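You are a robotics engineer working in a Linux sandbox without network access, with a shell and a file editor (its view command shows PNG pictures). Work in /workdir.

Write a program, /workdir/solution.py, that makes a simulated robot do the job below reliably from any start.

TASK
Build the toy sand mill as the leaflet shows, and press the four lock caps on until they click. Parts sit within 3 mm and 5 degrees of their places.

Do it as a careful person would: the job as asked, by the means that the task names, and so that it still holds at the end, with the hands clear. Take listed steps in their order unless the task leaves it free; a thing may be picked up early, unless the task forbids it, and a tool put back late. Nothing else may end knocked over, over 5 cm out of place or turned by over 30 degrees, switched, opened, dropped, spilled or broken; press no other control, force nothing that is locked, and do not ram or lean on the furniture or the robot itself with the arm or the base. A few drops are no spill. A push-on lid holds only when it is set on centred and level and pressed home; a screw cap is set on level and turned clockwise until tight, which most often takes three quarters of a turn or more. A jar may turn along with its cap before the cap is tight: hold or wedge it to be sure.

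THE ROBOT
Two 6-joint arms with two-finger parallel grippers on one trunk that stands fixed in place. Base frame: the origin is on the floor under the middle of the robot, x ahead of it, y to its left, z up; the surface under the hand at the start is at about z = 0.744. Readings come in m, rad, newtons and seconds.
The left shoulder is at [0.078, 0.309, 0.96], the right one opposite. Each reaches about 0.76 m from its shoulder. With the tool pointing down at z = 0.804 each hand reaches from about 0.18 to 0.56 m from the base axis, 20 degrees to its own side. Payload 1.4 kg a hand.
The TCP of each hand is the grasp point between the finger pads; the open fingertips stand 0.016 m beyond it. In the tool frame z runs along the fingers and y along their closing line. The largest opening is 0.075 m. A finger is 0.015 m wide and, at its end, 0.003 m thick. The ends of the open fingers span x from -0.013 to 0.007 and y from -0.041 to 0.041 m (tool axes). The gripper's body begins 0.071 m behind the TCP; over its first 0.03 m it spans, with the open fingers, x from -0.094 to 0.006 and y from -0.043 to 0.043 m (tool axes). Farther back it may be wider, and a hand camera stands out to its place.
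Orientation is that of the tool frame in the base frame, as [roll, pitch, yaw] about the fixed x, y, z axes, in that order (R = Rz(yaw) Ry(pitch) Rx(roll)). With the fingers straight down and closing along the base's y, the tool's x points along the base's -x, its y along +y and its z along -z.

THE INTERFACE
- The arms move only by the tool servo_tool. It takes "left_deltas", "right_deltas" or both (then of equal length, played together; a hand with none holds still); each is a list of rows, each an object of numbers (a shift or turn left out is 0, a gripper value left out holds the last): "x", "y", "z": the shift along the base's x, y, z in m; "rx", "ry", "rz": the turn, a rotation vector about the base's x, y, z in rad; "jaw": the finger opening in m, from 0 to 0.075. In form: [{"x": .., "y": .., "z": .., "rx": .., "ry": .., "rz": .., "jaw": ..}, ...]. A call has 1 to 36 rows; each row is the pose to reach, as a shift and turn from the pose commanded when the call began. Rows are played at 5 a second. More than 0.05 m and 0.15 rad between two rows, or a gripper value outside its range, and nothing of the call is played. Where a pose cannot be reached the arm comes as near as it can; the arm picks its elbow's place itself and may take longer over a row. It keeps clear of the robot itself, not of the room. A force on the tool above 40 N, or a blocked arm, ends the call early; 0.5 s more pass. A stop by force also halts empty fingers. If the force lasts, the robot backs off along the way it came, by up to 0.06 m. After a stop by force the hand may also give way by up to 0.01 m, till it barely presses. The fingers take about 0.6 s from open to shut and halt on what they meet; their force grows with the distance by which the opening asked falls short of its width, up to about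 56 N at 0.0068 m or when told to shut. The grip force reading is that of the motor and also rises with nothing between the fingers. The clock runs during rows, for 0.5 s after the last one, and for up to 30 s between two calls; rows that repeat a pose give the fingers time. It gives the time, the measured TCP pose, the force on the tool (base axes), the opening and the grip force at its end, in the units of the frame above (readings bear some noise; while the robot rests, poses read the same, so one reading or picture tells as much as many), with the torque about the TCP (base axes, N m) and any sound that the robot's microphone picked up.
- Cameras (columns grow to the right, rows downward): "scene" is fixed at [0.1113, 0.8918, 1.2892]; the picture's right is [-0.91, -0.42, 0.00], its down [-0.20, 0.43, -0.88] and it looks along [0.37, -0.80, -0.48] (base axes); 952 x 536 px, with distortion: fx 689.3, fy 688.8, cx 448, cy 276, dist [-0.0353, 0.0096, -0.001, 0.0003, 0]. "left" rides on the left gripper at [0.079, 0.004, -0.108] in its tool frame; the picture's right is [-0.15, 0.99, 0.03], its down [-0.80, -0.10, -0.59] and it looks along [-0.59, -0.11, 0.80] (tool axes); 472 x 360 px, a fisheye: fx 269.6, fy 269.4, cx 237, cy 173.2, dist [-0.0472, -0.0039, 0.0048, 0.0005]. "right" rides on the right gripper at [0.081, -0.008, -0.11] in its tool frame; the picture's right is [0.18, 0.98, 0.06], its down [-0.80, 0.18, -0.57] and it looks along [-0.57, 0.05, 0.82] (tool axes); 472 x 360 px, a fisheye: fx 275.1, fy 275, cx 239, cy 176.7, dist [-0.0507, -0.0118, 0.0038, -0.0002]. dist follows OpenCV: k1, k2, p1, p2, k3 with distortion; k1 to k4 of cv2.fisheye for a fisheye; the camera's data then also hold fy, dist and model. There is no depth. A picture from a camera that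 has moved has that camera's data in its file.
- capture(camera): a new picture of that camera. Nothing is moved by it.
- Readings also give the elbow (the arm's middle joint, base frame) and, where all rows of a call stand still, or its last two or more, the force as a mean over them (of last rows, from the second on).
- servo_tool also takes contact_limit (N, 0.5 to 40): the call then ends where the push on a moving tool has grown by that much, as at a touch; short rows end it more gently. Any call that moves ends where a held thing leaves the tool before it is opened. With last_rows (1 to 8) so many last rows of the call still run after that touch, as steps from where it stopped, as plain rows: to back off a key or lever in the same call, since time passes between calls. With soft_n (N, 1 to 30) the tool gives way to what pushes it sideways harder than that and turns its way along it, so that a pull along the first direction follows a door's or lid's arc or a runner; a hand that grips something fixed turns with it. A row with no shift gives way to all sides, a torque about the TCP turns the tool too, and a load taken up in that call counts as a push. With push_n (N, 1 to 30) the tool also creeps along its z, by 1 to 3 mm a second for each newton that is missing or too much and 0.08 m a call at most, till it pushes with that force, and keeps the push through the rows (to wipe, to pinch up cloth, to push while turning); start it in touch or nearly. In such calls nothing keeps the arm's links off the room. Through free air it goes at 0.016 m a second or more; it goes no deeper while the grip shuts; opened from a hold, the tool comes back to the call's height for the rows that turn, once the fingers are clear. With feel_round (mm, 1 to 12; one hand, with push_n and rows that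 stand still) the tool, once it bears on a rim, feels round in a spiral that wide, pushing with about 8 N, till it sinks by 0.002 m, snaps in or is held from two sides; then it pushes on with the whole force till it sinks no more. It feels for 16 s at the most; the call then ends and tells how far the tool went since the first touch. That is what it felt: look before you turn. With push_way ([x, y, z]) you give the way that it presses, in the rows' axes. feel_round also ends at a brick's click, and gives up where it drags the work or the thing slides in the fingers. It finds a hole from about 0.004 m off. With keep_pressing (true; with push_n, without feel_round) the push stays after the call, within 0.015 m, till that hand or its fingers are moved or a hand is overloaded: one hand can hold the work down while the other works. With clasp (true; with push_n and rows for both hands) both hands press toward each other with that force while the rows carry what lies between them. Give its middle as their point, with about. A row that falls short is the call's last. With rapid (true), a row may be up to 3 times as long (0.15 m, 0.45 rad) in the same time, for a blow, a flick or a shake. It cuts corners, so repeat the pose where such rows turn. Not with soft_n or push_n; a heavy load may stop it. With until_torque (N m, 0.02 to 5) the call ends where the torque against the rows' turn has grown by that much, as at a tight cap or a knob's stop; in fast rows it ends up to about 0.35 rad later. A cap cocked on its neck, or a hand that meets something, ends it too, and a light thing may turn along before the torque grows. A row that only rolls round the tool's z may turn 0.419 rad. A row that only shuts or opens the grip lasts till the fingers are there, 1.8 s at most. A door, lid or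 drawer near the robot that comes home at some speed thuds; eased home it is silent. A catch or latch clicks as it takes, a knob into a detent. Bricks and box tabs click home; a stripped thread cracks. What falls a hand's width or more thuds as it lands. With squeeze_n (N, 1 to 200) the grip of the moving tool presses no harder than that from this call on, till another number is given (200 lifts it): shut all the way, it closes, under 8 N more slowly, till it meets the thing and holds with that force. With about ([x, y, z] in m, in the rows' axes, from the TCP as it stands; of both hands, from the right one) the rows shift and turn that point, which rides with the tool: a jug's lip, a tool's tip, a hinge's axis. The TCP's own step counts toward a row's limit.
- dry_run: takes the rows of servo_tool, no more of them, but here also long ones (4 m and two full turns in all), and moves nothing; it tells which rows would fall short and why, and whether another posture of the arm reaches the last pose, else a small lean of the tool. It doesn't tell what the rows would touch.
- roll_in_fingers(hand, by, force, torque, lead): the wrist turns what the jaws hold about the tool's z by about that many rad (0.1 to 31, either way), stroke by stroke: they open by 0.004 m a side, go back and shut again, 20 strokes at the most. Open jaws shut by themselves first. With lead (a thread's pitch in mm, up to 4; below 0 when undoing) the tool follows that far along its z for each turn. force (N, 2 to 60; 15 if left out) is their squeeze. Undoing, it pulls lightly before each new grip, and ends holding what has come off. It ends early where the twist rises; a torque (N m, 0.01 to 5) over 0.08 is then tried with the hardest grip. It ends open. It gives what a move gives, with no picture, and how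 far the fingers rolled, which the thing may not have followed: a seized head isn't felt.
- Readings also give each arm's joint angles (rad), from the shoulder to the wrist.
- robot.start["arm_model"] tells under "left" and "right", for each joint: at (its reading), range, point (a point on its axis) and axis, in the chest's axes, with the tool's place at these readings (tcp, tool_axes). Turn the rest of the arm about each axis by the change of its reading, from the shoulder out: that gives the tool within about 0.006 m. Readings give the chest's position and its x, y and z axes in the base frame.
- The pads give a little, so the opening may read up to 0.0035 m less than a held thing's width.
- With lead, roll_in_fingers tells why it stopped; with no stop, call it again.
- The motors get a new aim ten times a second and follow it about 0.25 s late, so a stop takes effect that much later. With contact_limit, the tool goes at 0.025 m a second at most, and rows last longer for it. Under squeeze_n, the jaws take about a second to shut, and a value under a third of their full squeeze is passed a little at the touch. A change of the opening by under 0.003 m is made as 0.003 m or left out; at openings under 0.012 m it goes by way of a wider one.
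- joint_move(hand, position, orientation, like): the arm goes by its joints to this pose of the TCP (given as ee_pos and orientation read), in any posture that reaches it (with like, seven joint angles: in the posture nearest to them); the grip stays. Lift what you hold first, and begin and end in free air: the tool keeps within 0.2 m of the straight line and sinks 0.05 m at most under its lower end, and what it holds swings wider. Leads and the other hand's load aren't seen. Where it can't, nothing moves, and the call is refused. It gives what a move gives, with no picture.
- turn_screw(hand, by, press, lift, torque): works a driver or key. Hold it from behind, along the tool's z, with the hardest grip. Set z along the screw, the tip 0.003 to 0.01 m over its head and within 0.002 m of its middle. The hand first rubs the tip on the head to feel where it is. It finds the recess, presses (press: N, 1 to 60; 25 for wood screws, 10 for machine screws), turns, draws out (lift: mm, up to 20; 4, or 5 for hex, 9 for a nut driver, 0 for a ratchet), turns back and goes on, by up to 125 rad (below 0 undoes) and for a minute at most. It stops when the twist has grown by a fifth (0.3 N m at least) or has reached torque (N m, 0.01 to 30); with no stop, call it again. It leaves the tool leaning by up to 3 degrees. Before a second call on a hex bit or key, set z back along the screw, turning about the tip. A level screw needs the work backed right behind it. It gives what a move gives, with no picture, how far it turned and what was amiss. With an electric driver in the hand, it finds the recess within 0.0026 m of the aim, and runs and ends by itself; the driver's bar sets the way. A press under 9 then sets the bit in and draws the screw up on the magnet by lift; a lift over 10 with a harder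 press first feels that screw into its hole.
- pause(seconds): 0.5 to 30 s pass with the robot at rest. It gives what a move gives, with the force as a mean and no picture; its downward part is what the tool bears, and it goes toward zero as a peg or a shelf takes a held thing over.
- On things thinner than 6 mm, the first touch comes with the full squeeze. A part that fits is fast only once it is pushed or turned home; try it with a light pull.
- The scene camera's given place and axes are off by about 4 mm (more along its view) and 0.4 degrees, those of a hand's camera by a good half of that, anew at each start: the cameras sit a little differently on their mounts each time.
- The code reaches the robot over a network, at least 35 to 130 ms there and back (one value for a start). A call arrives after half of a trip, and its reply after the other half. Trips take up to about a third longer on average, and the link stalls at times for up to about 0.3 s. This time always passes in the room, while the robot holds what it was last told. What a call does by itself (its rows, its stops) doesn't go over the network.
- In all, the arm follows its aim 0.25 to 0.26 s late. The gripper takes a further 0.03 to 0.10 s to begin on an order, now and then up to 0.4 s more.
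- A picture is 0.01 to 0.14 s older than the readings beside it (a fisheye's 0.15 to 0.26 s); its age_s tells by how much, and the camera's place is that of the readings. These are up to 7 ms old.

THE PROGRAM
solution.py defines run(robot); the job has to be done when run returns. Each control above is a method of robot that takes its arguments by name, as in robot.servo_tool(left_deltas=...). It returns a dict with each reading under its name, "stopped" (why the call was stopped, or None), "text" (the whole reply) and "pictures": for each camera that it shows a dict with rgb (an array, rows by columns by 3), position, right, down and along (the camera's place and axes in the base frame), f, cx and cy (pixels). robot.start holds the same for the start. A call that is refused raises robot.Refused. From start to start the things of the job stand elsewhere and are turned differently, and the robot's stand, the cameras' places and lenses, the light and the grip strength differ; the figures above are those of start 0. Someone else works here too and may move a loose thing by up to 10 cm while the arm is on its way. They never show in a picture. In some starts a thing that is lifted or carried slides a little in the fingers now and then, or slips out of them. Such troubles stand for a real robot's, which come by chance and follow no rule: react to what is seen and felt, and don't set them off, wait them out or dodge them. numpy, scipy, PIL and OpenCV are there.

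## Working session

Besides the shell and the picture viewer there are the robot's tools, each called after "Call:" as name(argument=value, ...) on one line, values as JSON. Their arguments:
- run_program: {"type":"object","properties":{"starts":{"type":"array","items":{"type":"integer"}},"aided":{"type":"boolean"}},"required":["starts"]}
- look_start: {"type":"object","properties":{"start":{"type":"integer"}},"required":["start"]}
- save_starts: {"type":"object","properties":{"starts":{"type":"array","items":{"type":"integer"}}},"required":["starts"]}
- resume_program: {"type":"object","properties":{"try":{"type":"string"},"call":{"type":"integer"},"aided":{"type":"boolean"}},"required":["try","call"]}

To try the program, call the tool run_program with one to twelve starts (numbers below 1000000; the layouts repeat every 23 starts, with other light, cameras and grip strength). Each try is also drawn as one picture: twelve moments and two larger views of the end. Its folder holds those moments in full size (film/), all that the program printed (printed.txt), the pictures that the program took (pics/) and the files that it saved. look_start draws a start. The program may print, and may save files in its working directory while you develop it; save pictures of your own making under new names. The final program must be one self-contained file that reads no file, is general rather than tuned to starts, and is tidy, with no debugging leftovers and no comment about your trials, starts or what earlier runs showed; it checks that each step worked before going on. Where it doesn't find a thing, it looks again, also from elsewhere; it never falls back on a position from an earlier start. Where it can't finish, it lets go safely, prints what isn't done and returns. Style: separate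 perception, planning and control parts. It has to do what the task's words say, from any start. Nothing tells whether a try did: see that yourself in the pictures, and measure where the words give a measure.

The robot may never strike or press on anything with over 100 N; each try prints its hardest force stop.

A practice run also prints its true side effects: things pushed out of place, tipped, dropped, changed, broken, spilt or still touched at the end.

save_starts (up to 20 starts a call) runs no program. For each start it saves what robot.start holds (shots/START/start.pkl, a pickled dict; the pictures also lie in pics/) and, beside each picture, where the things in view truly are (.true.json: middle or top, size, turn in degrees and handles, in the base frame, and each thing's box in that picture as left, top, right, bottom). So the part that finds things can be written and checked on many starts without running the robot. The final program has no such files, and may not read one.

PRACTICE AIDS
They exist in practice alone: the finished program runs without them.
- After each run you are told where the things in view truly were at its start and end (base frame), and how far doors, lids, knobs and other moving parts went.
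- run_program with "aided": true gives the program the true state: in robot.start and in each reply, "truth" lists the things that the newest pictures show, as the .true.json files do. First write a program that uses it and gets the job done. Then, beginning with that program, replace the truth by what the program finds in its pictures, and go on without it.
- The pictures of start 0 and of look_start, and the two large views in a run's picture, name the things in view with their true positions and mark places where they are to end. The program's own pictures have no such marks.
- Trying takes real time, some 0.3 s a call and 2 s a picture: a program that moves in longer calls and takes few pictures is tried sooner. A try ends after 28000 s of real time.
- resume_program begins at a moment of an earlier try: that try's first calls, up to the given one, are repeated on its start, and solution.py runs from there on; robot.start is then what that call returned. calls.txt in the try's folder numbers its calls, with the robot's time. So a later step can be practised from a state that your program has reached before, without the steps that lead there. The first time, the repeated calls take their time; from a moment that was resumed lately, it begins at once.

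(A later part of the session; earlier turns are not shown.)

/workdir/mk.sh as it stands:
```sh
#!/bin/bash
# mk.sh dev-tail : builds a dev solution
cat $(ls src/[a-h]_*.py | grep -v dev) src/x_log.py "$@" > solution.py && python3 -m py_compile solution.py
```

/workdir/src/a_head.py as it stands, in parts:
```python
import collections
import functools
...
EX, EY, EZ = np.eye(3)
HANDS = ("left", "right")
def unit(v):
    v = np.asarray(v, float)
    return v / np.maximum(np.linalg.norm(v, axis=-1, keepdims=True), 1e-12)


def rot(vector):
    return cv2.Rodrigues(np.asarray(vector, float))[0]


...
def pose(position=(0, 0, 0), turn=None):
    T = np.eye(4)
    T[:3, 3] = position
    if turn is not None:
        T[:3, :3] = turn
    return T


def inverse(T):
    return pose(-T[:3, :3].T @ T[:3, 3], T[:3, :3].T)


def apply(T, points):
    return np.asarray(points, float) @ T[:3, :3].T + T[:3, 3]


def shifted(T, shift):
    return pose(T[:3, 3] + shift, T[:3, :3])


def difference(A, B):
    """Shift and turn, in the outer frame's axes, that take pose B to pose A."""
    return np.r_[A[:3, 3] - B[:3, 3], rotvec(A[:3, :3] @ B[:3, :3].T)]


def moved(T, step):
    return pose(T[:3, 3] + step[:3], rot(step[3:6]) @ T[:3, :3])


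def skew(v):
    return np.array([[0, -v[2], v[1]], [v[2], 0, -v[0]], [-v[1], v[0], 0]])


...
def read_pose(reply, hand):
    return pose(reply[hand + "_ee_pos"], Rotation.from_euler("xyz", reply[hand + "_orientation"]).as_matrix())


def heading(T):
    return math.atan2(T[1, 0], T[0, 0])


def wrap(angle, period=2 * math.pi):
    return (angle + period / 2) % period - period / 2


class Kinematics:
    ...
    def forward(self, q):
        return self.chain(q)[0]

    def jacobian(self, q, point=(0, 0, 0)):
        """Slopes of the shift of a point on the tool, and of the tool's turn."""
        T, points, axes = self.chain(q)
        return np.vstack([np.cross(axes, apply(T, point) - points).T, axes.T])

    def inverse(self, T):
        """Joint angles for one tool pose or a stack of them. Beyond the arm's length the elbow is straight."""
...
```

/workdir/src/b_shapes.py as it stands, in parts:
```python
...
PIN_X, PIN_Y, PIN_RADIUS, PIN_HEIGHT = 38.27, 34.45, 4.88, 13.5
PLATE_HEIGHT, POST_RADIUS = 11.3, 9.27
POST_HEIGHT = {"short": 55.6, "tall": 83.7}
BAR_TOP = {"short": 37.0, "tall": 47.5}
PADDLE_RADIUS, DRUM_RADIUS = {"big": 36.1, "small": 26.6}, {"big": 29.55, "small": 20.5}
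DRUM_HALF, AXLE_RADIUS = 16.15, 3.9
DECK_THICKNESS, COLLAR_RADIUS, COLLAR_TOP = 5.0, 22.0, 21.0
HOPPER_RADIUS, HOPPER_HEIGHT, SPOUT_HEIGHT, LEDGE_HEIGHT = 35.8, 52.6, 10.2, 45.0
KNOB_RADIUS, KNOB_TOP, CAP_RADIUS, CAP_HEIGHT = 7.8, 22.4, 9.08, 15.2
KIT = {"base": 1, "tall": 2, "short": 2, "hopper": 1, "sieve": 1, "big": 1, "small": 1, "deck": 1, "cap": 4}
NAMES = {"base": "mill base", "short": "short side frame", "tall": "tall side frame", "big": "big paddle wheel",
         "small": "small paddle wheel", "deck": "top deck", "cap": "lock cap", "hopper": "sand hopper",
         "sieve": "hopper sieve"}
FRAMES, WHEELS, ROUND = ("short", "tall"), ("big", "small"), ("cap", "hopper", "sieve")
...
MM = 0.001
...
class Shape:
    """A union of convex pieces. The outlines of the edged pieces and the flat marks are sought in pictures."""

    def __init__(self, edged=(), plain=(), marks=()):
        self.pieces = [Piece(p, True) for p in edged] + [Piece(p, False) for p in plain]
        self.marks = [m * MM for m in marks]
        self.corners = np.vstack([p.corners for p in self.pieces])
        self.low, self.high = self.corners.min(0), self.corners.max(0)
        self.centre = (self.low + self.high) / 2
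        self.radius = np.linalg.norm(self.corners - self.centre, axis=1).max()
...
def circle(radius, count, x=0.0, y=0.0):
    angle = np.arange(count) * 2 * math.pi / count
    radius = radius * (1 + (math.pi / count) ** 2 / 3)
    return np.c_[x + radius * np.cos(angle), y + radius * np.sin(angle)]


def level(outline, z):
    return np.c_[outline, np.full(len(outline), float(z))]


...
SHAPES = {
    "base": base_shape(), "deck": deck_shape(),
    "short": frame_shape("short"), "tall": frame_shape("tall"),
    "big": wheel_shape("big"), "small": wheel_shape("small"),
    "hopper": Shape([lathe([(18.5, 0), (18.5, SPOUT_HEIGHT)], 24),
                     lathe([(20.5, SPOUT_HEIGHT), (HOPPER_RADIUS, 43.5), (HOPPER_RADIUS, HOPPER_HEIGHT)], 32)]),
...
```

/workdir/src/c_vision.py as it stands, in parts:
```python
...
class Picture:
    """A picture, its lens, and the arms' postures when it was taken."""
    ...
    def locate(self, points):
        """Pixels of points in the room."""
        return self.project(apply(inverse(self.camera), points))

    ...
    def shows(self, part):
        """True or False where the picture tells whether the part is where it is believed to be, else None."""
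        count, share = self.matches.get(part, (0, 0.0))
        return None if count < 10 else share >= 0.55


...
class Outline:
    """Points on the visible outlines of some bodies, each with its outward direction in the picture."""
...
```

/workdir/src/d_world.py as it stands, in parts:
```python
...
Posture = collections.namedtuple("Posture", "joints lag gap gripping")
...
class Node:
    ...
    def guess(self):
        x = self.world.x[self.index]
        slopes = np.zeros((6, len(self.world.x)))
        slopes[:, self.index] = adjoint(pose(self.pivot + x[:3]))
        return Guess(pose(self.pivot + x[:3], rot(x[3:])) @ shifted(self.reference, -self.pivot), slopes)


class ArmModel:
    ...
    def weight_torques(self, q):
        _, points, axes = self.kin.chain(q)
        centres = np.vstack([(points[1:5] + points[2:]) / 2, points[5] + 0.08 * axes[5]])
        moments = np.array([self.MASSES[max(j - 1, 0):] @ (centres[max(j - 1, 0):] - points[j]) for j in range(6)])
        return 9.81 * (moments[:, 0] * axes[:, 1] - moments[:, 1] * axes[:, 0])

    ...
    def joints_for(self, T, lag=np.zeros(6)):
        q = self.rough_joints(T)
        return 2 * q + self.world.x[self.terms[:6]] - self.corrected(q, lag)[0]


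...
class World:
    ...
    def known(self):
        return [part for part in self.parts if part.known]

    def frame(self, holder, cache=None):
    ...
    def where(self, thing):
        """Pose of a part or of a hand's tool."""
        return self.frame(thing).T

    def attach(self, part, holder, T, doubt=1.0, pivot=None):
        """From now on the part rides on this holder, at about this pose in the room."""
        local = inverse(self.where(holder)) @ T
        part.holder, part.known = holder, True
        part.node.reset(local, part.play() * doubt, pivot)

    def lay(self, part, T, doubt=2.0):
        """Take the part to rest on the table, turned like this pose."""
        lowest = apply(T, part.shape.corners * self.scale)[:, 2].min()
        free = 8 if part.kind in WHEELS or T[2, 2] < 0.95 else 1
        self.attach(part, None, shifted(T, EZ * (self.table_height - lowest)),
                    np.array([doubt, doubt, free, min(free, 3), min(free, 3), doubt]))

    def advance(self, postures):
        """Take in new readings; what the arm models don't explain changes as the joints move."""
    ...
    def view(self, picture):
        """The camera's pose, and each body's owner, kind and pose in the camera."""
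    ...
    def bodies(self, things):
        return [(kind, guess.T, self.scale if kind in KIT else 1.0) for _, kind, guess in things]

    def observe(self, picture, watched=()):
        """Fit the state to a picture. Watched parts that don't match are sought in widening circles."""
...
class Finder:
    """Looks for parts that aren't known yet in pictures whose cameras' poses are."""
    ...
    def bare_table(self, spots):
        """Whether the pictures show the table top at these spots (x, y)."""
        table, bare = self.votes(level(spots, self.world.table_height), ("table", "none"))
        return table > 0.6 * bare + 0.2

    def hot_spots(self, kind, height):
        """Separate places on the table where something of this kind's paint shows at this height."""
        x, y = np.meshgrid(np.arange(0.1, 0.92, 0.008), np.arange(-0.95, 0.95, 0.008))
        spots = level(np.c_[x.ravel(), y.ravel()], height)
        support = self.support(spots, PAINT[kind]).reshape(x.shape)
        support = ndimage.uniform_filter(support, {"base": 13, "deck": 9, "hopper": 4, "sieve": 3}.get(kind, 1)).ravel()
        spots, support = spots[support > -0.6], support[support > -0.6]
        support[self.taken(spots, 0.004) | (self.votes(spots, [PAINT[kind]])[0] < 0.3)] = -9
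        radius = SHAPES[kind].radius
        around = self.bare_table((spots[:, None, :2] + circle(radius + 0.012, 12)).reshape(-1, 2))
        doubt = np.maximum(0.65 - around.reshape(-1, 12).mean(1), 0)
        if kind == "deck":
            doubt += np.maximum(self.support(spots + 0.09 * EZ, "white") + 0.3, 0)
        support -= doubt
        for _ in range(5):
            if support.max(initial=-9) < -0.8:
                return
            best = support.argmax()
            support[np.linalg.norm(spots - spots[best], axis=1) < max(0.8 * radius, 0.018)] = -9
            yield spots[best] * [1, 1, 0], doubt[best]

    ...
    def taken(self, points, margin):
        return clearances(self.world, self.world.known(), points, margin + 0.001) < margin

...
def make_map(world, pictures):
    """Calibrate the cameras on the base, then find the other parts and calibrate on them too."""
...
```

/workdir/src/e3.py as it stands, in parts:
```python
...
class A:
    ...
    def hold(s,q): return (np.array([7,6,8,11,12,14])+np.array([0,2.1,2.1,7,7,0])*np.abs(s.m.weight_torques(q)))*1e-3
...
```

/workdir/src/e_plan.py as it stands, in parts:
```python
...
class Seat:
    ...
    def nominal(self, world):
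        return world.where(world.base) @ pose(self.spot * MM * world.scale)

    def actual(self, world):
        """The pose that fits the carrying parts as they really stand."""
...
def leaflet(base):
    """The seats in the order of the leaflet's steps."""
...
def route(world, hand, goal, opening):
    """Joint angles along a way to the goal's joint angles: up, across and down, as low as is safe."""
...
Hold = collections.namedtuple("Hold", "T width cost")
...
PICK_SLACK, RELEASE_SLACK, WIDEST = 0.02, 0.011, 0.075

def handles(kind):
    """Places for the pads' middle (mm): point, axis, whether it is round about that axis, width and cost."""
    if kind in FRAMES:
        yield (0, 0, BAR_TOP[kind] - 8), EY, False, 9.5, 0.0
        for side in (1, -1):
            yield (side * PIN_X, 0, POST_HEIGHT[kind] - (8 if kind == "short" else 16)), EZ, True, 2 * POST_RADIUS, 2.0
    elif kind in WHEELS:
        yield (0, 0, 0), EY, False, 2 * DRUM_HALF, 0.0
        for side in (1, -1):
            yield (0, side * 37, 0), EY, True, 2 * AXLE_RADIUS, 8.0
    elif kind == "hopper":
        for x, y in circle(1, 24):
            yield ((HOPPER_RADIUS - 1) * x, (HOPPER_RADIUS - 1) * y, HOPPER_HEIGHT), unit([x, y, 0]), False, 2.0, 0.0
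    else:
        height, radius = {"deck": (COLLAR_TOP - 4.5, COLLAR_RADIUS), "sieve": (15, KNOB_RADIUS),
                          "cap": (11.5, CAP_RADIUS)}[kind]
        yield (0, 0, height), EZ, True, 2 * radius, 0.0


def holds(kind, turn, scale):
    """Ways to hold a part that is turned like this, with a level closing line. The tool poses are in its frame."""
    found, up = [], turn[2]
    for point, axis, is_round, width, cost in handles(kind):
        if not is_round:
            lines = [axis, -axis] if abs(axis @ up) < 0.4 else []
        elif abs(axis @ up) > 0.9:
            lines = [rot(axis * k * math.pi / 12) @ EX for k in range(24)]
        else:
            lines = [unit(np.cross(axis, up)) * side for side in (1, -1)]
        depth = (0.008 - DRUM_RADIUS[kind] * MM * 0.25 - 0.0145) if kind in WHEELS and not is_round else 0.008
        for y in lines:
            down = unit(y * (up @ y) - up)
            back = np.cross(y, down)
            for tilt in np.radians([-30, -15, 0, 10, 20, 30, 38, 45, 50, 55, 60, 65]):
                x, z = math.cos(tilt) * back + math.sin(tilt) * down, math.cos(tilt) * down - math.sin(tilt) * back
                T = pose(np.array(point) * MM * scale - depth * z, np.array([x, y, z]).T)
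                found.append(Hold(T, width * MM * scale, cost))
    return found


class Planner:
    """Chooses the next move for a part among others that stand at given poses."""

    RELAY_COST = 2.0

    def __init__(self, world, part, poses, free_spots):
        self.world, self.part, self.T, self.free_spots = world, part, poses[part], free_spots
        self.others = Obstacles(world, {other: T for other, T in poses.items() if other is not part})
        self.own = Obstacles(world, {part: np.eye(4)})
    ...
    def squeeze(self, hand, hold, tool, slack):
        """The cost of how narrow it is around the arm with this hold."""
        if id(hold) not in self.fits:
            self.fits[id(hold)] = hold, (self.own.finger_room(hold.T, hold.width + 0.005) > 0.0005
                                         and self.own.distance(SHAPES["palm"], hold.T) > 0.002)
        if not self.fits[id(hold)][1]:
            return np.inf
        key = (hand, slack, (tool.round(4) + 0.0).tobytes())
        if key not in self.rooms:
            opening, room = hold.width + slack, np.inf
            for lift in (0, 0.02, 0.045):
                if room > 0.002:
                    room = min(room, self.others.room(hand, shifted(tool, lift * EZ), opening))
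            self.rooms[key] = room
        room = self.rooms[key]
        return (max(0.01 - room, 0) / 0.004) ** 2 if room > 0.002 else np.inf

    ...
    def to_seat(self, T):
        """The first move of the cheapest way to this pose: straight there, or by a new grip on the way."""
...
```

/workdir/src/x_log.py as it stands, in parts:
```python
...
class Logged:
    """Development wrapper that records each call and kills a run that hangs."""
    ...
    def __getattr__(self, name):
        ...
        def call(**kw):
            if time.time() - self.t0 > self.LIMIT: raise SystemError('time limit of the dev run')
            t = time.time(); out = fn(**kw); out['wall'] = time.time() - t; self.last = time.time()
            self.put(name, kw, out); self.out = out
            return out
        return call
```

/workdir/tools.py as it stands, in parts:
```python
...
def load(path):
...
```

```bash
cd /workdir && python3 - <<'E'
s=open('/workdir/src/e_plan.py').read()
i=s.index("def handles(kind):");j=s.index("class Planner:")
s=s[:i]+'''def handles(kind):
    """Places to grip (mm): point, axis, whether it is round about that axis, width, the tips' overlap, and cost."""
    if kind in FRAMES:
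        yield (0, 0, BAR_TOP[kind] - 6), EY, False, 9.5, 11, 0.0
        for side in (1, -1):
            yield (side * PIN_X, 0, POST_HEIGHT[kind] - 8), EZ, True, 2 * POST_RADIUS, 14, 2.0
    elif kind in WHEELS:
        yield (0, 0, 0), EY, False, 2 * DRUM_HALF, -5 - DRUM_RADIUS[kind] / 4, 0.0
        for side in (1, -1):
            yield (0, side * 38, 0), EY, True, 2 * AXLE_RADIUS, 8, 8.0
    elif kind == "hopper":
        for x, y in unit(circle(1, 24)):
            yield ((HOPPER_RADIUS - 1) * x, (HOPPER_RADIUS - 1) * y, HOPPER_HEIGHT), np.array([x, y, 0]), False, 2, 9, 0.0
    else:
        height, radius, overlap = {"deck": (COLLAR_TOP - 4, COLLAR_RADIUS, 8.5), "sieve": (15, KNOB_RADIUS, 8.5),
                                   "cap": (8, CAP_RADIUS, 5)}[kind]
        yield (0, 0, height), EZ, True, 2 * radius, overlap, 0.0


def holds(kind, turn, scale):
    """Ways to hold a part that is turned like this, with a level closing line. The tool poses are in its frame."""
    found, up = [], turn[2]
    for point, axis, is_round, width, overlap, cost in handles(kind):
        if not is_round:
            lines = [axis, -axis] if abs(axis @ up) < 0.4 else []
        elif abs(axis @ up) > 0.9:
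            lines = [rot(axis * k * math.pi / 12) @ EX for k in range(24)]
        else:
            lines = [unit(np.cross(axis, up)) * side for side in (1, -1)]
        for y, tilt in itertools.product(lines, np.radians([-30, -15, 0, 10, 20, 30, 38, 45, 50, 55, 60, 65])):
            down, cos, sin = unit(y * (up @ y) - up), math.cos(tilt), math.sin(tilt)
            back = skew(y) @ down
            x, z = cos * back + sin * down, cos * down - sin * back
            if overlap < 0:
                tip = overlap * z
            else:
                tip = 6 * z + (overlap - 6 * cos - TIP_HALF * abs(sin)) * down
            T = pose((np.array(point) * scale + tip - TIP_LENGTH * z) * MM, np.array([x, y, z]).T)
            found.append(Hold(T, width * MM * scale, cost))
    return found


'''+s[j:]
s=s.replace("for lift in (0, 0.02, 0.045):","for lift in (0.004, 0.022, 0.045):")
open('/workdir/src/e_plan.py','w').write(s)
s=open('/workdir/src/b_shapes.py').read()
s=s.replace("KIT = {","TIP_LENGTH, TIP_HALF = 16.5, 6.5\nKIT = {",1)
open('/workdir/src/b_shapes.py','w').write(s)
E
cat > src/f_control.py <<'E'


# ======================================================================================
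# Control: moving soft, sticky arms
# ======================================================================================

class Setback(Exception):
    """Something didn't go as planned."""


class Arm:
    """Moves one arm. Each joint's command leads it by the lag that its friction causes, which is learnt."""

    STIFFNESS = np.array([80.0, 80.0, 80.0, 10.0, 10.0, 10.0])
    LAG_PER_TORQUE = np.array([0, 2.1, 2.1, 5, 5, 0]) * 0.001
    SCATTER = np.array([2, 2.4, 3.2, 3.1, 3.1, 2.7]) * 0.001

    def __init__(self, rig, hand):
        self.rig, self.hand, self.model = rig, hand, rig.world.arms[hand]
        self.kin, start = self.model.kin, rig.robot.start
        self.commanded, self.joints = read_pose(start, hand), self.kin.joints(start)
        self.friction, self.bias, self.lessons = np.array([8, 6, 8, 13, 14, 14]) * 0.001, np.zeros(6), np.zeros(6)
        self.way, self.gripping = np.zeros(6), False
        self.read(start)

    def read(self, reply):
        joints = self.kin.joints(reply)
        travel = joints - self.joints
        self.way = np.clip(self.way + np.sign(travel) * np.maximum(np.abs(travel) - 0.001, 0) / 0.002, -1, 1)
        self.joints, self.gap = joints, reply[self.hand + "_finger_gap"]
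        self.force = np.array(reply.get(self.hand + "_mean force") or reply[self.hand + "_force"])
        return Posture(joints, self.way, self.gap, self.gripping)

    @property
    def tool(self):
        return self.model.tool(self.joints, self.way).T

    def lead(self, q, way):
        return self.bias + way * (self.friction + self.LAG_PER_TORQUE * np.abs(self.model.weight_torques(q)))

    def play(self, aims, jaw=None, **options):
        """Command these joint angles in turn."""
        poses, last = [self.commanded], self.kin.inverse(self.commanded)
        for aim in np.clip(aims, self.kin.LOW, self.kin.HIGH):
            step = difference(self.kin.forward(aim), poses[-1])
            count = int(max(np.linalg.norm(step[:3]) / 0.044, np.linalg.norm(step[3:]) / 0.135)) + 1
            poses += [self.kin.forward(q) for q in np.linspace(last, aim, count + 1)[1:]]
            last = aim
        for first in range(1, len(poses), 36):
            batch = poses[first:first + 36]
            rows = [dict(zip(("x", "y", "z", "rx", "ry", "rz"), difference(T, self.commanded).tolist())) for T in batch]
            if jaw is not None:
                rows = [dict(row, jaw=float(min(jaw, WIDEST))) for row in rows]
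            reply = self.rig.robot.servo_tool(**{self.hand + "_deltas": rows}, **options)
            self.rig.read(reply)
            self.commanded = read_pose(reply, self.hand) if reply["stopped"] else batch[-1]
            if reply["stopped"]:
                raise Setback(reply["stopped"])

    def follow(self, path, jaw=None, free=True):
        """Take the joints along these angles. A move through free air teaches the friction."""
        aims, way, turned_at, last = [], np.zeros(6), self.joints, self.joints
        for q in path:
            new_way = np.where(np.abs(q - last) > 1e-5, np.sign(q - last), way)
            turned_at, way = np.where(new_way != way, last, turned_at), new_way
            aims += [last + 0.8 * self.lead(last, way)] * (not aims) + [q + self.lead(q, way)]
            last = q
        self.play(aims + aims[-1:], jaw)
        taught = free * (np.abs(last - turned_at) > 0.012)
        self.lessons += taught
        lesson = taught * np.clip(last - self.joints, -0.01, 0.01) * np.maximum(1 / (self.lessons + 3), 0.1)
        self.bias, self.friction = self.bias + lesson, self.friction + 0.7 * lesson * way

    def travel_to(self, q, jaw=None):
        """Go to these joint angles over everything, and ease in at the end."""
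        path = [self.joints] + route(self.rig.world, self.hand, q, max(self.gap, jaw or 0))
        first = [path[0] + share * (path[1] - path[0]) for share in (0.15, 0.45)] * (len(path) > 2)
        self.follow(first + path[1:-1] + [q + share * (path[-2] - q) for share in (0.45, 0.15, 0)], jaw)

    def travel(self, T, jaw=None):
        self.travel_to(self.model.joints_for(T), jaw)

    def glide(self, T, pace=0.008, free=True):
        """Go straight and slowly to a near pose."""
        start, step = self.tool, difference(T, self.tool)
        count = int(max(np.linalg.norm(step[:3]) / pace, np.linalg.norm(step[3:]) / 0.04)) + 2
        path = [self.model.joints_for(moved(start, step * share)) for share in np.linspace(0, 1, count + 1)]
        end = self.model.joints_for(T, np.sign(path[-1] - path[-2]))
        blend = np.linspace(self.joints - path[0], end - path[-1], count + 1)
        self.follow((path + blend)[1:], free=free)

    def miss(self, T, focus):
        """Shift of a point on the tool, and turn, that are still needed to reach a pose."""
        return difference(T @ pose(focus), self.tool @ pose(focus))

    def nudge(self, T, focus, weights, free=True):
        """A small, exact move. Every joint that moves adds scatter, so only the joints that pay are used."""
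        error, best = self.miss(T, focus), (np.inf, None)
        J = self.kin.jacobian(self.joints, focus) * weights[:, None]
        noise = (J ** 2).sum(0) * self.SCATTER ** 2
        for used in map(np.array, itertools.product((0, 1), repeat=6)):
            solve = np.linalg.solve((J * used).T @ (J * used) + 1e-5 * np.eye(6), (J * used).T)
            rest = J @ solve @ (error * weights) - error * weights
            if used.any():
                best = min(best, (rest @ rest + noise @ used, solve), key=lambda b: b[0])
        start, q = self.kin.forward(self.joints) @ pose(focus), self.joints
        for _ in range(3):
            q = q + best[1] @ (difference(moved(start, error), self.kin.forward(q) @ pose(focus)) * weights)
        self.follow(np.linspace(self.joints, q, int(np.linalg.norm(error[:3]) / 0.004) + 3)[1:], free=free)

    def settle(self, T, focus, weights, tolerance):
        """Nudge until the weighted miss is within the tolerance."""
        for _ in range(4):
            if np.linalg.norm(self.miss(T, focus) * weights) < tolerance:
                break
            self.nudge(T, focus, weights)
            dbg("     settle", self.miss(T, focus) * 1000)  # dev

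    def push(self, forces, focus):
        """From where the arm is, exert these forces in turn through a point on the tool."""
        J, aims = self.kin.jacobian(self.joints, focus)[:3], []
        for force in forces:
            twist = J.T @ force / self.STIFFNESS
            aims.append(self.joints + twist + self.lead(self.joints, 0.7 * np.tanh(twist / 0.01)))
        self.play(aims)

    def grip(self):
        self.gripping = True
        self.play([self.joints + self.bias] * 5, 0.0)

    def open(self, opening):
        self.gripping = False
        self.play([self.joints + self.bias] * 3, opening)


class Rig:
    """The robot's arms and cameras, tied to the world model."""

    def __init__(self, robot):
        self.robot, self.world, self.sounds = robot, World(robot.start), []
        self.arms = {hand: Arm(self, hand) for hand in HANDS}
        self.read(robot.start)

    def read(self, reply):
        self.world.advance({hand: arm.read(reply) for hand, arm in self.arms.items()})

    def snap(self, camera):
        return Picture(camera, self.robot.capture(camera=camera)["pictures"][camera], self.world.postures)

    def look(self, cameras, watched):
        """Update the world from new pictures, and give them."""
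        pictures = [self.snap(camera) for camera in cameras]
        for picture in pictures:
            self.world.observe(picture, watched)
            dbg_picture(self, picture, watched)  # dev
        return pictures
E
cat > src/g_task.py <<'E'


# ======================================================================================
# The job
# ======================================================================================

class Builder:
    def __init__(self, robot):
        self.rig = Rig(robot)
        self.world, self.arms = self.rig.world, self.rig.arms
        self.seats = leaflet(self.world.base)
        self.parked = set()

    def lookout(self, hand, azimuth, reach, tilt, height=0.24):
        """Joint angles with the tool high over the table. The azimuth counts toward the robot's middle."""
        kin, yaw = self.arms[hand].kin, rot(EZ * azimuth * (-1 if hand == "left" else 1))
        position = kin.origin * [1, 1, 0] + yaw @ [reach, 0, self.world.table_height + height]
        return kin.inverse(pose(position, yaw @ rot(EY * (math.pi - tilt))))

    def park(self, hand):
        if hand not in self.parked:
            self.arms[hand].travel_to(self.lookout(hand, -1.45, 0.2, 0.15, 0.27), WIDEST)
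            self.parked.add(hand)

    def take_arm(self, hand):
        self.park(HANDS[hand == "left"])
        self.parked.discard(hand)
        return self.arms[hand]

    def survey(self):
        world, rig = self.world, self.rig
        pictures = [Picture(name, data, world.postures) for name, data in rig.robot.start["pictures"].items() if name in HANDS]
        for hand in HANDS:
            arm = self.take_arm(hand)
            for azimuth, reach, tilt in ((0.1, 0.26, 0.1), (0.75, 0.28, 0.15), (0.65, 0.42, 0.6), (0.1, 0.4, 0.6), (-0.5, 0.38, 0.5)):
                arm.travel_to(self.lookout(hand, azimuth, reach, tilt), WIDEST)
                pictures.append(rig.snap(hand))
        self.park(hand)
        pictures.insert(0, rig.snap("scene"))
        make_map(world, pictures)
        for picture in pictures: dbg_picture(rig, picture, [])  # dev
        self.free_spots = Finder(world, pictures).table_top()

    def pick(self, move):
        world, part, arm = self.world, move.part, self.take_arm(move.hand)
        target = lambda lift: shifted(world.where(part) @ move.hold.T, lift * EZ)
        arm.travel(target(0.045), move.hold.width + PICK_SLACK)
        if self.rig.look([move.hand], [part])[0].shows(part) is False:
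            raise Setback("moved")
        arm.glide(target(0.002))
        dbg("   down", arm.miss(target(0), 0.01 * EZ) * 1000)  # dev
        if self.rig.look([move.hand], [part])[0].shows(part) is False:
            raise Setback("moved")
        dbg("   seen", arm.miss(target(0), 0.01 * EZ) * 1000)  # dev
        arm.settle(target(0), 0.01 * EZ, np.array([1, 1, 1.3, 0.04, 0.04, 0.03]), 0.0016)
        T = world.where(part)
        arm.grip()
        across = arm.tool[:3, 1]
        world.attach(part, move.hand, shifted(T, across * (across @ (arm.tool - T @ move.hold.T)[:3, 3])), pivot=0.01 * EZ)
        dbg("   gap %.1f of %.1f" % (arm.gap * 1000, move.hold.width * 1000))  # dev
        arm.glide(shifted(arm.tool, 0.03 * EZ), free=False)
        before = part.node.guess().T  # dev
        self.rig.look([move.hand, "scene"], [part])
        dbg("   in hand", difference(part.node.guess().T, before) * 1000, "gap %.1f" % (arm.gap * 1000))  # dev

    def put(self, move, seat):
        world, part, arm = self.world, move.part, self.arms[move.hand]
        turn = inverse(self.planned) @ move.goal
        goal = lambda: seat.actual(world) @ turn if move.final else move.goal
        target = lambda lift: shifted(goal(), lift * EZ) @ inverse(part.node.guess().T)
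        entry = seat.entry if move.final else 0.0
        focus = part.node.guess().T[:3, 3]
        weights = np.array([1, 1, 0.3, 0.03, 0.03, 0.005 if part.kind in ROUND else 0.04])
        watched = [part, world.base] + [s.part for s, _ in seat.anchors]
        arm.travel(target(entry + 0.025))
        if move.final:
            self.rig.look([move.hand, "scene"], watched)
        arm.glide(target(entry + 0.004))
        dbg("   down", arm.miss(target(entry + 0.003), focus) * 1000)  # dev
        for _ in range(3 * move.final):
            self.rig.look([move.hand, "scene"], watched)
            miss = arm.miss(target(entry + 0.003), focus)
            dbg("   seen", miss * 1000)  # dev
            arm.settle(target(entry + 0.003), focus, weights, 0.0009)
            if np.linalg.norm(miss * weights) < 0.003:
                break
        arm.nudge(target(0), focus, weights, free=False)
        dbg("   in", arm.miss(target(0), focus) * 1000, arm.force)  # dev
        for force in ((3, 8, 16, 28) if part.kind == "cap" else (3, 8, 14) if part.kind in FRAMES else (3, 6)) if move.final else (1,):
            arm.push([-EZ * force * share for share in (0.3, 0.6, 1, 1, 1, 0.5, 0.1)], focus)
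            dbg("   push", force, arm.miss(target(0), focus) * 1000, arm.force)  # dev
        if move.final: self.rig.look([move.hand, "scene"], watched); dbg("   seen", arm.miss(target(0), focus) * 1000)  # dev
        T = world.where(part)
        arm.open(move.hold.width + RELEASE_SLACK)
        if move.final:
            world.attach(part, world.base, seat.actual(world))
            seat.part, part.built = part, True
        else:
            world.lay(part, pose(T[:3, 3], rot(EZ * heading(T))))
        arm.glide(shifted(arm.tool, 0.04 * EZ))
        self.rig.look([move.hand, "scene"], watched)
        if move.final: dbg("   RESULT", difference(world.where(part), seat.nominal(world)) * 1000); dbg_truth(self, part)  # dev

    def build(self):
        world = self.world
        for seat in self.seats:
            for _ in range(3):
                if seat.part is not None:
                    break
                dbg_checkpoint(self)  # dev
                poses = {part: world.where(part) for part in world.known()}
                self.planned = seat.actual(world)
                moves = [Planner(world, part, poses, self.free_spots).to_seat(self.planned)
                         for part in poses if part.kind == seat.kind and not part.built]
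                move = min(filter(None, moves), key=lambda m: m.cost)
                dbg_move(self, move)  # dev
                self.pick(move)
                self.put(move, seat)
        for hand in HANDS:
            self.park(hand)
E
python3 - <<'E'
s=open('/workdir/src/d_world.py').read()
s=s.replace('''    def hot_spots(self''','''    def table_top(self):
        """Spots on the table top (x, y), each with its distance from the edge and from things that aren't parts."""
        x, y = np.meshgrid(np.arange(0.17, 0.8, 0.015), np.arange(-0.8, 0.8, 0.015))
        spots = np.c_[x.ravel(), y.ravel()]
        top = self.bare_table(spots)
        for height in (0.005, 0.04):
            top |= self.taken(level(spots, self.world.table_height + height), 0.02)
        inland = ndimage.distance_transform_edt(ndimage.binary_closing(top.reshape(x.shape), np.ones((3, 3)))) * 0.015
        return np.dstack([x, y, inland])[::2, ::2][inland[::2, ::2] > 0]

    def hot_spots(self''')
open('/workdir/src/d_world.py','w').write(s)
E
cat > src/x_dbg.py <<'E'

np.set_printoptions(precision=1, suppress=True, linewidth=200)
def dbg(*a): print(*a, flush=True, file=DBG)
def dbg_picture(rig, pic, watched):
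    w = rig.world; now = w.postures; w.postures = pic.postures; cam, th = w.view(pic); w.postures = now
    B = [(kd, inverse(pic.camera) @ cam @ T if kd in KIT else T, s) for kd, T, s in w.bodies(th)]
    ol = Outline(pic, B, range(len(B))); k = 2; im = cv2.resize(pic.rgb, None, fx=k, fy=k, interpolation=cv2.INTER_CUBIC)
    for p in ol.pixel: cv2.circle(im, tuple(((p + .5) * k * 16 - 8).astype(int).tolist()), 12, (0, 255, 255), -1, cv2.LINE_AA, 4)
    rig.npic = getattr(rig, 'npic', 0) + 1; os.makedirs('o', exist_ok=True)
    if pic.name == 'scene' and watched:
        im = cv2.getRectSubPix(im, (944, 720), tuple(map(float, 2 * pic.locate(w.where(watched[0])[None, :3, 3])[0])))
    cv2.imwrite('o/%03d.jpg' % rig.npic, im[:, :, ::-1], [1, 85])
    dbg('      pic', rig.npic, pic.name, ' '.join('%s %d/%.2f' % (p.kind, *pic.matches.get(p, (0, 0))) for p in dict.fromkeys(watched)))
def dbg_move(b, m):
    t = b.world.where(m.part) @ m.hold.T
    dbg('MOVE', m.part.kind, m.hand, 'tilt %.0f' % np.degrees(np.arctan2(-t[2, 0], -t[2, 2])), 'width %.0f' % (m.hold.width * 1000), 'final' if m.final else 'relay', 'cost %.1f' % m.cost, b.world.where(m.part)[:3, 3] * 1000, '->', m.goal[:3, 3] * 1000, 'call', b.rig.robot.n - 1, 'wall %.0f cpu %.0f' % (time.time() - b.rig.robot.t0, time.process_time()))
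def dbg_truth(b, part):
    th = b.rig.robot.out.get('truth')
    if not th: return
    base = [t for t in th if t['name'] == 'mill base']; c = b.world.where(part)[:3, 3]
    own = sorted((t for t in th if t['name'] == NAMES[part.kind]), key=lambda t: np.linalg.norm(t['centre'][:2] - c[:2]))
    if base and own:
        B = pose(base[0]['centre'][:2] + [base[0]['foot_top_z'][0]], rot(EZ * np.radians(base[0]['yaw']))); t = own[0]
        dbg('   TRUTH', apply(inverse(B), t['centre']) * 1000 / b.world.scale, 'z', (np.array(t['foot_top_z']) - B[2, 3]) * 1000 / b.world.scale, 'yaw', wrap(t['yaw'] - base[0]['yaw'], 180), 'tilt', t['tilt'], 'base', base[0]['centre'], base[0]['yaw'])
def dbg_checkpoint(b):
    r = b.rig.robot; b.rig.robot = None; os.makedirs('ck', exist_ok=True)
    class P(pickle.Pickler):
        def persistent_id(self, o):
            if isinstance(o, Shape): return 'S' + [k for k, v in SHAPES.items() if v is o][0]
            if isinstance(o, type) and globals().get(o.__name__) is o: return 'C' + o.__name__
    with open('ck/%d.pkl' % (r.n - 1), 'wb') as f: P(f).dump(b)
    b.rig.robot = r
def load_checkpoint(path):
    class U(pickle.Unpickler):
        def persistent_load(self, k): return SHAPES[k[1:]] if k[0] == 'S' else globals()[k[1:]]
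    return U(open(path, 'rb')).load()
E
cat > src/x_run.py <<'E'
def run(robot):
    global DBG
    DBG = open('dbg.txt', 'w')
    robot = Logged(robot)
    try:
        if robot.start['time'] > 0:
            path = open('/workdir/resume.txt').read().strip()
            b = load_checkpoint(path); b.rig.robot = robot; robot.n += int(os.path.basename(path)[:-4]); b.rig.read(robot.start)
        else:
            b = Builder(robot); b.survey()
            dbg('missing', [p.kind for p in b.world.parts if not p.known], 'scale %.4f' % b.world.scale)
        b.build()
    except Exception:
        import traceback; dbg(traceback.format_exc()); print('crash')
    dbg('END wall %.0f cpu %.0f' % (time.time() - robot.t0, time.process_time()))
E
python3 - <<'E'
s=open('/workdir/src/x_log.py').read()
s=s.replace("""            self.put(name, kw, out); self.out = out
""","""            self.put(name, kw, out); self.out = out
            odd = [l for l in out['text'].split('\\n') if not l.startswith(('left_', 'right_', 'chest ', 'time:', 'left joints allow', 'right joints allow', 'taken'))]
            if odd and name != 'capture' and 'DBG' in globals(): dbg('      !!', self.n - 1, odd)
""")
open('/workdir/src/x_log.py','w').write(s)
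E
sed -i 's/^import collections$/import os; os.environ["OPENBLAS_NUM_THREADS"] = "1"  # dev\nimport collections/' src/a_head.py
./mk.sh src/x_dbg.py src/x_run.py; timeout 100 python3 t15.py 0 0 3 6 7
```

```text
0 3s sh:L20(0) sh:L20p(3) bi:R38(3) ta:L20(0) ta:L20(1) sm:L10(1) de:R30(1) ca:L20(1) ca:L30(1) ca:R30(2) ca:R38(2) ho:L20(0) si:R38(1)
3 2s sh:L20(0) sh:L20p(3) bi:R30(2) ta:L20(0) ta:L20(0) sm:R30(4) de:R30(1) ca:L30(1) ca:R20(1) ca:L30(1) ca:L38(2) ho:L20(0) si:L20(0)
6 3s sh:L20(0) sh:L10(0) bi:L10(1) ta:L20(0) ta:L20(0) sm:L20(2) de:L30(1) ca:L20(1) ca:L20(1) ca:R30(1) ca:L30(1) ho:L20(0) si:R30(1)
7 2s sh:L10(1) sh:L30(1) bi:L10(1) ta:L20(0) ta:L20(0) sm:L10(1) de:L20(0) ca:L20(1) ca:L20(1) ca:L10(1) ca:L38(2) ho:L20(0) si:L20(0)
```

Call:
run_program(starts=[3,6], aided=true)

```text
start 3: the program ran to its end; ended at 359 s after 204 calls; force stops 0; side effects: mill base on the floor; mill short0 on the floor; mill short1 on the floor; picture: runs/008_start3/film.png
truly, at the start (base frame, m): mill base middle [0.451, 0.073, 0.758], turned -79.0 degrees; short side frame middle [0.595, 0.223, 0.781], turned 10.0 degrees; short side frame middle [0.472, 0.27, 0.781], turned -94.0 degrees; big paddle wheel middle [0.36, -0.291, 0.78], turned 81.0 degrees; tall side frame middle [0.434, 0.299, 0.795], turned -98.0 degrees; tall side frame middle [0.498, 0.503, 0.795], turned -172.0 degrees; small paddle wheel middle [0.488, -0.335, 0.771], turned -164.0 degrees; top deck middle [0.487, -0.114, 0.756], turned -45.0 degrees; sand hopper middle [0.336, 0.256, 0.773], turned 23.0 degrees; hopper sieve middle [0.303, -0.1, 0.757], turned 22.0 degrees; lock cap middle [0.255, 0.098, 0.754], turned 51.0 degrees; lock cap middle [0.301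, -0.227, 0.754], turned 147.0 degrees; lock cap middle [0.286, 0.007, 0.754], turned -34.0 degrees; lock cap middle [0.268, -0.284, 0.754], turned 4.0 degrees
truly, at the end (base frame, m): mill base middle [-0.324, -0.569, 0.018], turned 9.0 degrees; short side frame middle [-0.119, -0.636, 0.015], turned 87.0 degrees; short side frame middle [-1.115, -0.51, 0.015], turned -163.0 degrees; big paddle wheel middle [0.3, -0.308, 0.78], turned 81.0 degrees; tall side frame middle [0.38, 0.099, 0.795], turned 107.0 degrees; small paddle wheel middle [0.373, -0.161, 0.771], turned 141.0 degrees; top deck middle [0.487, -0.114, 0.756], turned -45.0 degrees; sand hopper middle [0.336, 0.256, 0.773], turned 23.0 degrees; hopper sieve middle [0.303, -0.1, 0.757], turned 22.0 degrees; lock cap middle [0.255, 0.098, 0.754], turned 51.0 degrees; lock cap middle [0.301, -0.227, 0.754], turned 147.0 degrees; lock cap middle [0.286, 0.007, 0.754], turned -34.0 degrees; lock cap middle [0.268, -0.284, 0.754], turned 4.0 degrees
crash

start 6: the program ran to its end; ended at 722 s after 438 calls; force stops 0; side effects: none; picture: runs/008_start6/film.png
truly, at the start (base frame, m): mill base middle [0.379, 0.051, 0.762], turned -69.0 degrees; short side frame middle [0.526, 0.27, 0.784], turned 114.0 degrees; short side frame middle [0.441, 0.329, 0.784], turned -109.0 degrees; big paddle wheel middle [0.229, 0.439, 0.784], turned 34.0 degrees; tall side frame middle [0.567, 0.419, 0.799], turned 38.0 degrees; tall side frame middle [0.38, 0.272, 0.799], turned 106.0 degrees; small paddle wheel middle [0.246, 0.329, 0.775], turned 99.0 degrees; top deck middle [0.556, 0.006, 0.76], turned 17.0 degrees; sand hopper middle [0.334, -0.116, 0.777], turned 128.0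 degrees; hopper sieve middle [0.361, -0.354, 0.761], turned 140.0 degrees; lock cap middle [0.421, -0.087, 0.758], turned -34.0 degrees; lock cap middle [0.405, -0.159, 0.758], turned -109.0 degrees; lock cap middle [0.246, -0.083, 0.758], turned 165.0 degrees; lock cap middle [0.265, 0.014, 0.758], turned 178.0 degrees; leaflet middle [0.731, 0.15, 0.882], turned -85.0 degrees
truly, at the end (base frame, m): mill base middle [0.379, 0.051, 0.762], turned -69.0 degrees; short side frame middle [0.346, 0.038, 0.796], turned 111.0 degrees; short side frame middle [0.412, 0.063, 0.796], turned 111.0 degrees; big paddle wheel middle [0.379, 0.05, 0.803], turned -69.0 degrees; tall side frame middle [0.346, 0.038, 0.867], turned -69.0 degrees; tall side frame middle [0.412, 0.064, 0.867], turned 111.0 degrees; small paddle wheel middle [0.378, 0.05, 0.87], turned -68.0 degrees; top deck middle [0.382, 0.042, 0.928], turned -69.0 degrees; sand hopper middle [0.382, 0.042, 0.951], turned 150.0 degrees; hopper sieve middle [0.381, 0.044, 0.987], turned 137.0 degrees; lock cap middle [0.379, -0.146, 0.758], turned -35.0 degrees; lock cap middle [0.421, 0.024, 0.931], turned -148.0 degrees; lock cap middle [0.329, 0.069, 0.931], turned -161.0 degrees; lock cap middle [0.392, 0.097, 0.931], turned 176.0 degrees
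```

```bash
cd /workdir && grep -v 'pic ' runs/008_start6/dbg.txt | cut -c1-170 | sed 's/  */ /g' | head -150
```

```text
missing [] scale 1.0200
MOVE short left tilt 20 width 10 final cost 0.2 [526.6 269. 749.8] -> [346.6 37.4 761.5] call 25 wall 49 cpu 8
 down [ 1.2 -0.1 -0.8 -2.5 -5.6 4.4]
 seen [ 0.1 0. -1.2 -2.5 -2.7 4.9]
 gap 9.2 of 9.7
 in hand [-0.2 0.1 -1.1 -0.2 1.8 -5. ] gap 9.2
 down [ 1.3 -2.2 -0. -6.5 -7.5 -2.2]
 seen [ 1.5 -1.9 0.2 -6.4 -9.1 -1.8]
 settle [-0.3 0.2 -0.5 0.9 -2.6 -7.4]
 in [ 0.5 -0.1 -0.9 -11. -16. -4.9] [-1.9 1.4 2. ]
 push 3 [ 0.7 -0.2 -1.3 -11.2 -16.2 -5.3] [-0.4 0.3 0.6]
 push 8 [ 0.7 -0.5 -1.1 -11.4 -16.4 -5.1] [-0.9 0.4 2.8]
 push 14 [ 1.1 -0.6 -0.6 -13. -17.2 -5.3] [-1. 2.5 7.4]
 seen [ 0.5 -0.6 -0.5 -11.1 -15.2 -6. ]
 RESULT [-0.1 -0.3 0.4 1.9 5.6 0.4]
 TRUTH [ 0.3 -34.8 46.1] z [11.8 80.4] yaw 0.0 tilt 0 base [0.379, 0.051, 0.762] -69.0
MOVE short left tilt 10 width 10 final cost 0.4 [440.9 327.9 750.8] -> [412. 63. 762.3] call 50 wall 104 cpu 9
 down [ 1.8 0.3 -1.6 0.3 -3.6 3.5]
 seen [ 0.6 0.5 -1.7 -1.6 -0.9 4.6]
 settle [-0.2 0.7 1.2 -0.6 -1.1 4.1]
 settle [ 0.1 0.8 0.2 -1.1 -1.6 17.8]
 gap 8.9 of 9.7
 in hand [ 0.9 0.4 -0.7 -0.9 1.2 15. ] gap 8.9
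 down [ 0.1 0.4 0.3 -0.1 -0.4 -1.2]
 seen [ 0.1 0.3 0.1 -0.2 -0.2 0.2]
 in [ -0.1 -0.1 -0.8 -7.1 -10.6 4.2] [-1. 1.2 1.1]
 push 3 [ -0.1 0. -1.3 -6.1 -10.7 3.4] [-0.3 -0.6 0.4]
 push 8 [ -0.1 -0.2 -1.1 -6.3 -10.9 3.3] [-0.9 0. 4.4]
 push 14 [ 0.1 -0.2 -0.5 -7.7 -11.5 3.4] [-2.3 1.8 5.3]
 seen [ -0.1 -0.1 -0.7 -5.3 -10.5 4.4]
 RESULT [-0.1 -0.1 0.3 4.9 4. -4.1]
 TRUTH [-0.7 33.9 46.1] z [11.8 80.5] yaw 0.0 tilt 0 base [0.379, 0.051, 0.762] -69.0
MOVE big left tilt 10 width 33 final cost 1.3 [229.8 437. 785.6] -> [379.4 49.5 804.8] call 78 wall 164 cpu 11
 down [ 0.5 0.1 -2. 3.1 1.6 0.5]
 seen [ 0.6 0.1 -1.8 6.1 0.5 0.5]
 settle [ 1. 0.5 0. 10.6 -2.9 -2.1]
 gap 32.3 of 32.9
 in hand [ 0.9 -0. -1. 0.3 -5.4 -1.6] gap 32.3
 down [ 0.6 -0.9 0.5 1.3 -4.5 -1.2]
 seen [ 0.3 -0.6 0.4 2.5 -3.4 -0.1]
 in [ 0.3 -0. -0.8 -7.2 -17.6 -3.5] [-2.9 2.2 1.5]
 push 3 [ 0.5 -0.2 -1. -6.6 -18.1 -2. ] [-1.7 -0.3 1.3]
 push 6 [ 0.5 -0.5 -0.8 -8. -18.7 -2.2] [-2. 0.8 2.8]
 seen [ 0. -0.6 -0.8 -8.7 -17.4 -2.6]
 RESULT [ 0.7 -0.6 1. -129.8 -60.6 1. ]
 TRUTH [ 0.9 -0.4 53.1] z [10.8 94.3] yaw 0.0 tilt 15 base [0.379, 0.051, 0.762] -69.0
MOVE tall left tilt 20 width 10 final cost 0.1 [566.6 416.4 751.7] -> [346.8 36.3 820.2] call 102 wall 215 cpu 13
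 down [ 1.2 -1.3 -0.3 -1.1 -4.3 -1.6]
 seen [ 0.8 -1.5 -0.1 -0.8 -3.3 -2. ]
 settle [ 0.2 -1.8 -1.2 0.3 -0.2 -3.6]
 settle [ 0.2 -1.3 -1.2 4.8 -0. 4.5]
 settle [ 0.2 -0.9 -1.1 8.7 0.4 3.7]
 settle [ 0.1 -0.4 -1.1 12.2 1.1 4.7]
 gap 8.9 of 9.7
 in hand [-0.7 -0.2 -1.4 7.7 -3.4 -2.5] gap 8.9
 down [ 0.9 -1.1 -0.6 -2.4 1.6 -4.6]
 seen [ 1.4 -1. 0.2 -3.8 -0.3 -2.6]
 settle [-0.5 0.8 -0.8 1.3 7.6 0.1]
 settle [-0.3 0.7 0.2 0.2 5.4 -0.3]
 in [ -0.2 -0.4 -2.3 -18. -10.7 5.2] [-0.9 0. 0.5]
 push 3 [ 1. -1.2 -1.9 -20.6 -12.9 4. ] [-1.9 1.1 0.5]
 push 8 [ 1.2 -1.1 -1.7 -21.3 -13.2 5. ] [0.6 0.7 1.8]
 push 14 [ 0.4 -0.7 -1.1 -19. -10.5 5.7] [-0.8 0.8 5.1]
 seen [ -0.3 -0.6 -1. -18.1 -9.6 4.5]
 RESULT [-0. -0. 0.1 5.2 1.4 -3.5]
 TRUTH [ 0.3 -34.9 116.1] z [ 67.9 165.3] yaw 0.0 tilt 0 base [0.379, 0.051, 0.762] -69.0
MOVE tall left tilt 20 width 10 final cost 0.3 [379.9 269.6 752.2] -> [411.8 61.5 820.5] call 133 wall 279 cpu 15
 down [ 1. -0.9 -1.3 -1.4 -6. -1.6]
 seen [ 0.9 -0.5 -1.2 -1.1 -5.9 -1.6]
 settle [-1.4 -0.2 -0.6 -0.9 2.2 -0.6]
 settle [-1.2 -0. -1. -0.9 2. -0.3]
 settle [-0.8 0. -0.6 -0.5 -0.3 -4.9]
 gap 8.9 of 9.7
 in hand [ -0.6 0.3 -1.3 -3.1 -20.8 -11.1] gap 8.9
 down [ 1.9 0.4 -0.6 -2.1 -5.7 2.1]
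 seen [ 1.5 0. -0.5 -3.6 -6.1 0.9]
 settle [ 0.5 0.3 -1.8 -4.1 0.3 12.1]
 settle [ 0.5 -0.1 -1.1 -5.8 0.9 18.6]
 settle [ 0.4 -0.3 -0.9 -5.3 -0.1 17.2]
 settle [ 0.5 -0.4 -0.9 -5.3 -0.4 14.5]
 in [ 0.1 0.4 -1.4 -15.3 -18.7 6.1] [-0.9 1.7 -0.3]
 push 3 [ 0.3 0.8 -1.9 -15. -18.2 7.6] [-0.7 -0.4 2.4]
 push 8 [ 0.2 0.6 -1.7 -15. -18.1 7.5] [0.4 0.1 3.4]
 push 14 [ 0. 0.9 -0.9 -15.2 -17.1 7.3] [1.4 0.2 5.2]
 seen [ -0.3 0.6 -0.8 -14.2 -16.2 5.6]
 RESULT [-0.4 0.4 -0.2 3.1 3.3 -2.9]
 TRUTH [ -0.7 34. 116.2] z [ 67.9 165.4] yaw 0.0 tilt 0 base [0.379, 0.051, 0.762] -69.0
MOVE small left tilt 20 width 33 final cost 2.3 [246.7 325.6 777.9] -> [378.9 49.1 872.7] call 164 wall 343 cpu 16
 down [ 0.8 -0. -3.1 3. -0.4 0.9]
 seen [ 1. -0.3 -3. 2.4 -0. -0.9]
 settle [ 0.8 -0.3 -0.1 3.5 -5.1 -1.8]
 gap 32.3 of 32.8
 in hand [ -0. 0.3 -0.5 -12.2 34.6 2.6] gap 32.3
 down [-1.8 -1.8 -0. -3.4 -4.6 -6.1]
 seen [-2.1 -1.9 -0.1 -2.7 -4.4 -6.8]
 settle [-1.9 -1.6 -0.1 0.5 -4.9 -7.4]
 settle [ -0.6 -0.3 0.8 5.9 -12. -4.7]
 in [ 0.3 -0.9 -8.3 11.7 -3.5 -6.1] [1. 0.3 8.2]
 push 3 [ 0.2 -1.1 -8.7 11.8 -3.3 -6.2] [-0.5 0.2 4.2]
 push 6 [ 0.3 -1.3 -8.6 12.4 -4.7 -5.6] [-0.2 0.7 3.9]
 seen [ 1.3 0.4 -9.1 15.6 -5. 0.5]
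 RESULT [ -0.1 -0.6 4.4 -25. 40. 37.1]
 TRUTH [ 0.2 -2.2 125.2] z [ 92.7 157.8] yaw 1.0 tilt 8 base [0.379, 0.051, 0.762] -69.0
MOVE deck left tilt 30 width 45 final cost 0.7 [554.6 4.7 753.4] -> [378.7 48.5 905.8] call 192 wall 404 cpu 18
 down [ 0.6 1.6 -0.6 1. -0.9 6.5]
 seen [ 1.2 1.2 -1.4 1.9 -2. 5.8]
 settle [ 0.3 -0.8 -0.2 19.3 -12.7 2.5]
 gap 47.9 of 44.6
 in hand [ 2.3 -1.2 -2.3 -47. -0.6 31.6] gap 47.9
 down [ 0. -0.4 -1.1 -7. 0.4 4.8]
 seen [ 0.2 -0.5 -0.4 -7.3 -0.5 3.7]
 in [ -7. 4.5 -13.6 22.4 43.8 1.6] [0.9 0. 8. ]
 push 3 [ -7.2 5. -14.5 23.3 46.6 3.5] [0.3 0.1 4.2]
 push 6 [ -7. 5.1 -14.5 23. 46.5 3.5] [-0.5 -0.1 2.9]
 seen [ -8. 5.1 -14.6 21.6 48.9 2.5]
 RESULT [-0.1 -0.2 -0.1 0. -0. 1.1]
 TRUTH [ 9.3 4.9 176.2] z [165.4 187. ] yaw 1.0 tilt 0 base [0.379, 0.051, 0.762] -69.0
MOVE cap left tilt 20 width 18 final cost 0.9 [247.2 -84.7 752.7] -> [332.4 72. 910.8] call 217 wall 460 cpu 22
 down [ 0.3 1.2 -1.1 2.6 3.2 4.9]
 seen [-0.4 1. -1.4 2.9 3.5 14.4]
 settle [ 0.2 1. 0.4 2. 1.2 12.5]
 gap 17.2 of 18.4
 in hand [ -0.6 -0.1 -0.3 5.9 -16.4 -3.9] gap 17.2
 down [-2.9 -1.5 -3.6 1.2 10. -7.3]
 seen [-3.3 -1.5 -3.4 8.6 11.6 -8.2]
 settle [-2.4 -0.7 -3.5 10.7 7.5 38.5]
 settle [-0.9 0.4 -3.4 17.3 -0.2 6.1]
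 settle [-0.8 0.7 -3.3 17.9 0.5 6. ]
 settle [-0.9 0.6 -3.4 18.1 0.7 6.2]
 seen [-1. 0.1 -3.3 21.1 1.6 4.8]
 settle [-0.8 0.4 -3.4 22.3 1.1 -1.6]
 settle [-1.1 0.2 -3.3 22. 0.9 -1.3]
 settle [-1.1 0.2 -3.4 23.7 0.3 -6.4]
 settle [-1.3 0.4 -3.3 25.3 -0.4 -9.6]
 in [ -3.1 0.6 -13.7 17.8 0.8 -15.5] [-3.9 3.9 7.3]
 push 3 [ -3.4 0.6 -14.7 16.7 4.7 -15.5] [-0.1 -0.7 3.1]
 push 8 [ -3.3 0.9 -14.6 16.6 4.7 -15.3] [-0.2 1.4 3.1]
 push 16 [ -3.2 0.7 -14.3 16.1 3.2 -14.6] [-0.6 -0.2 5.6]
 push 28 [ -2.9 0.2 -13.8 14.2 0.6 -14.7] [-1.6 1.3 5.3]
 seen [ -3.3 0.1 -14.2 21.6 6. -14.4]
 RESULT [ 0. -0.5 0. 0. -0. -0. ]
 TRUTH [-35.8 -32.7 179.2] z [171.3 188.1] yaw 87.0 tilt 0 base [0.379, 0.051, 0.762] -69.0
MOVE cap left tilt 20 width 18 final cost 1.0 [266.3 12.2 752.9] -> [397.2 97.8 910.7] call 253 wall 563 cpu 27
 down [ 0.2 0.4 -2. -0.4 3.3 -3.4]
 seen [ 0.2 0. -2.3 -0.9 2.6 0.1]
 settle [ 1.1 -0.9 1. -7. -2.6 0.5]
 settle [-0.4 1.2 0.3 1.3 5.2 2. ]
 gap 16.8 of 18.4
 in hand [-0. 0. -0.5 6.1 -9.8 -1. ] gap 16.8
 down [-0.1 -2.1 -3.1 2.4 -1.7 -5.7]
```

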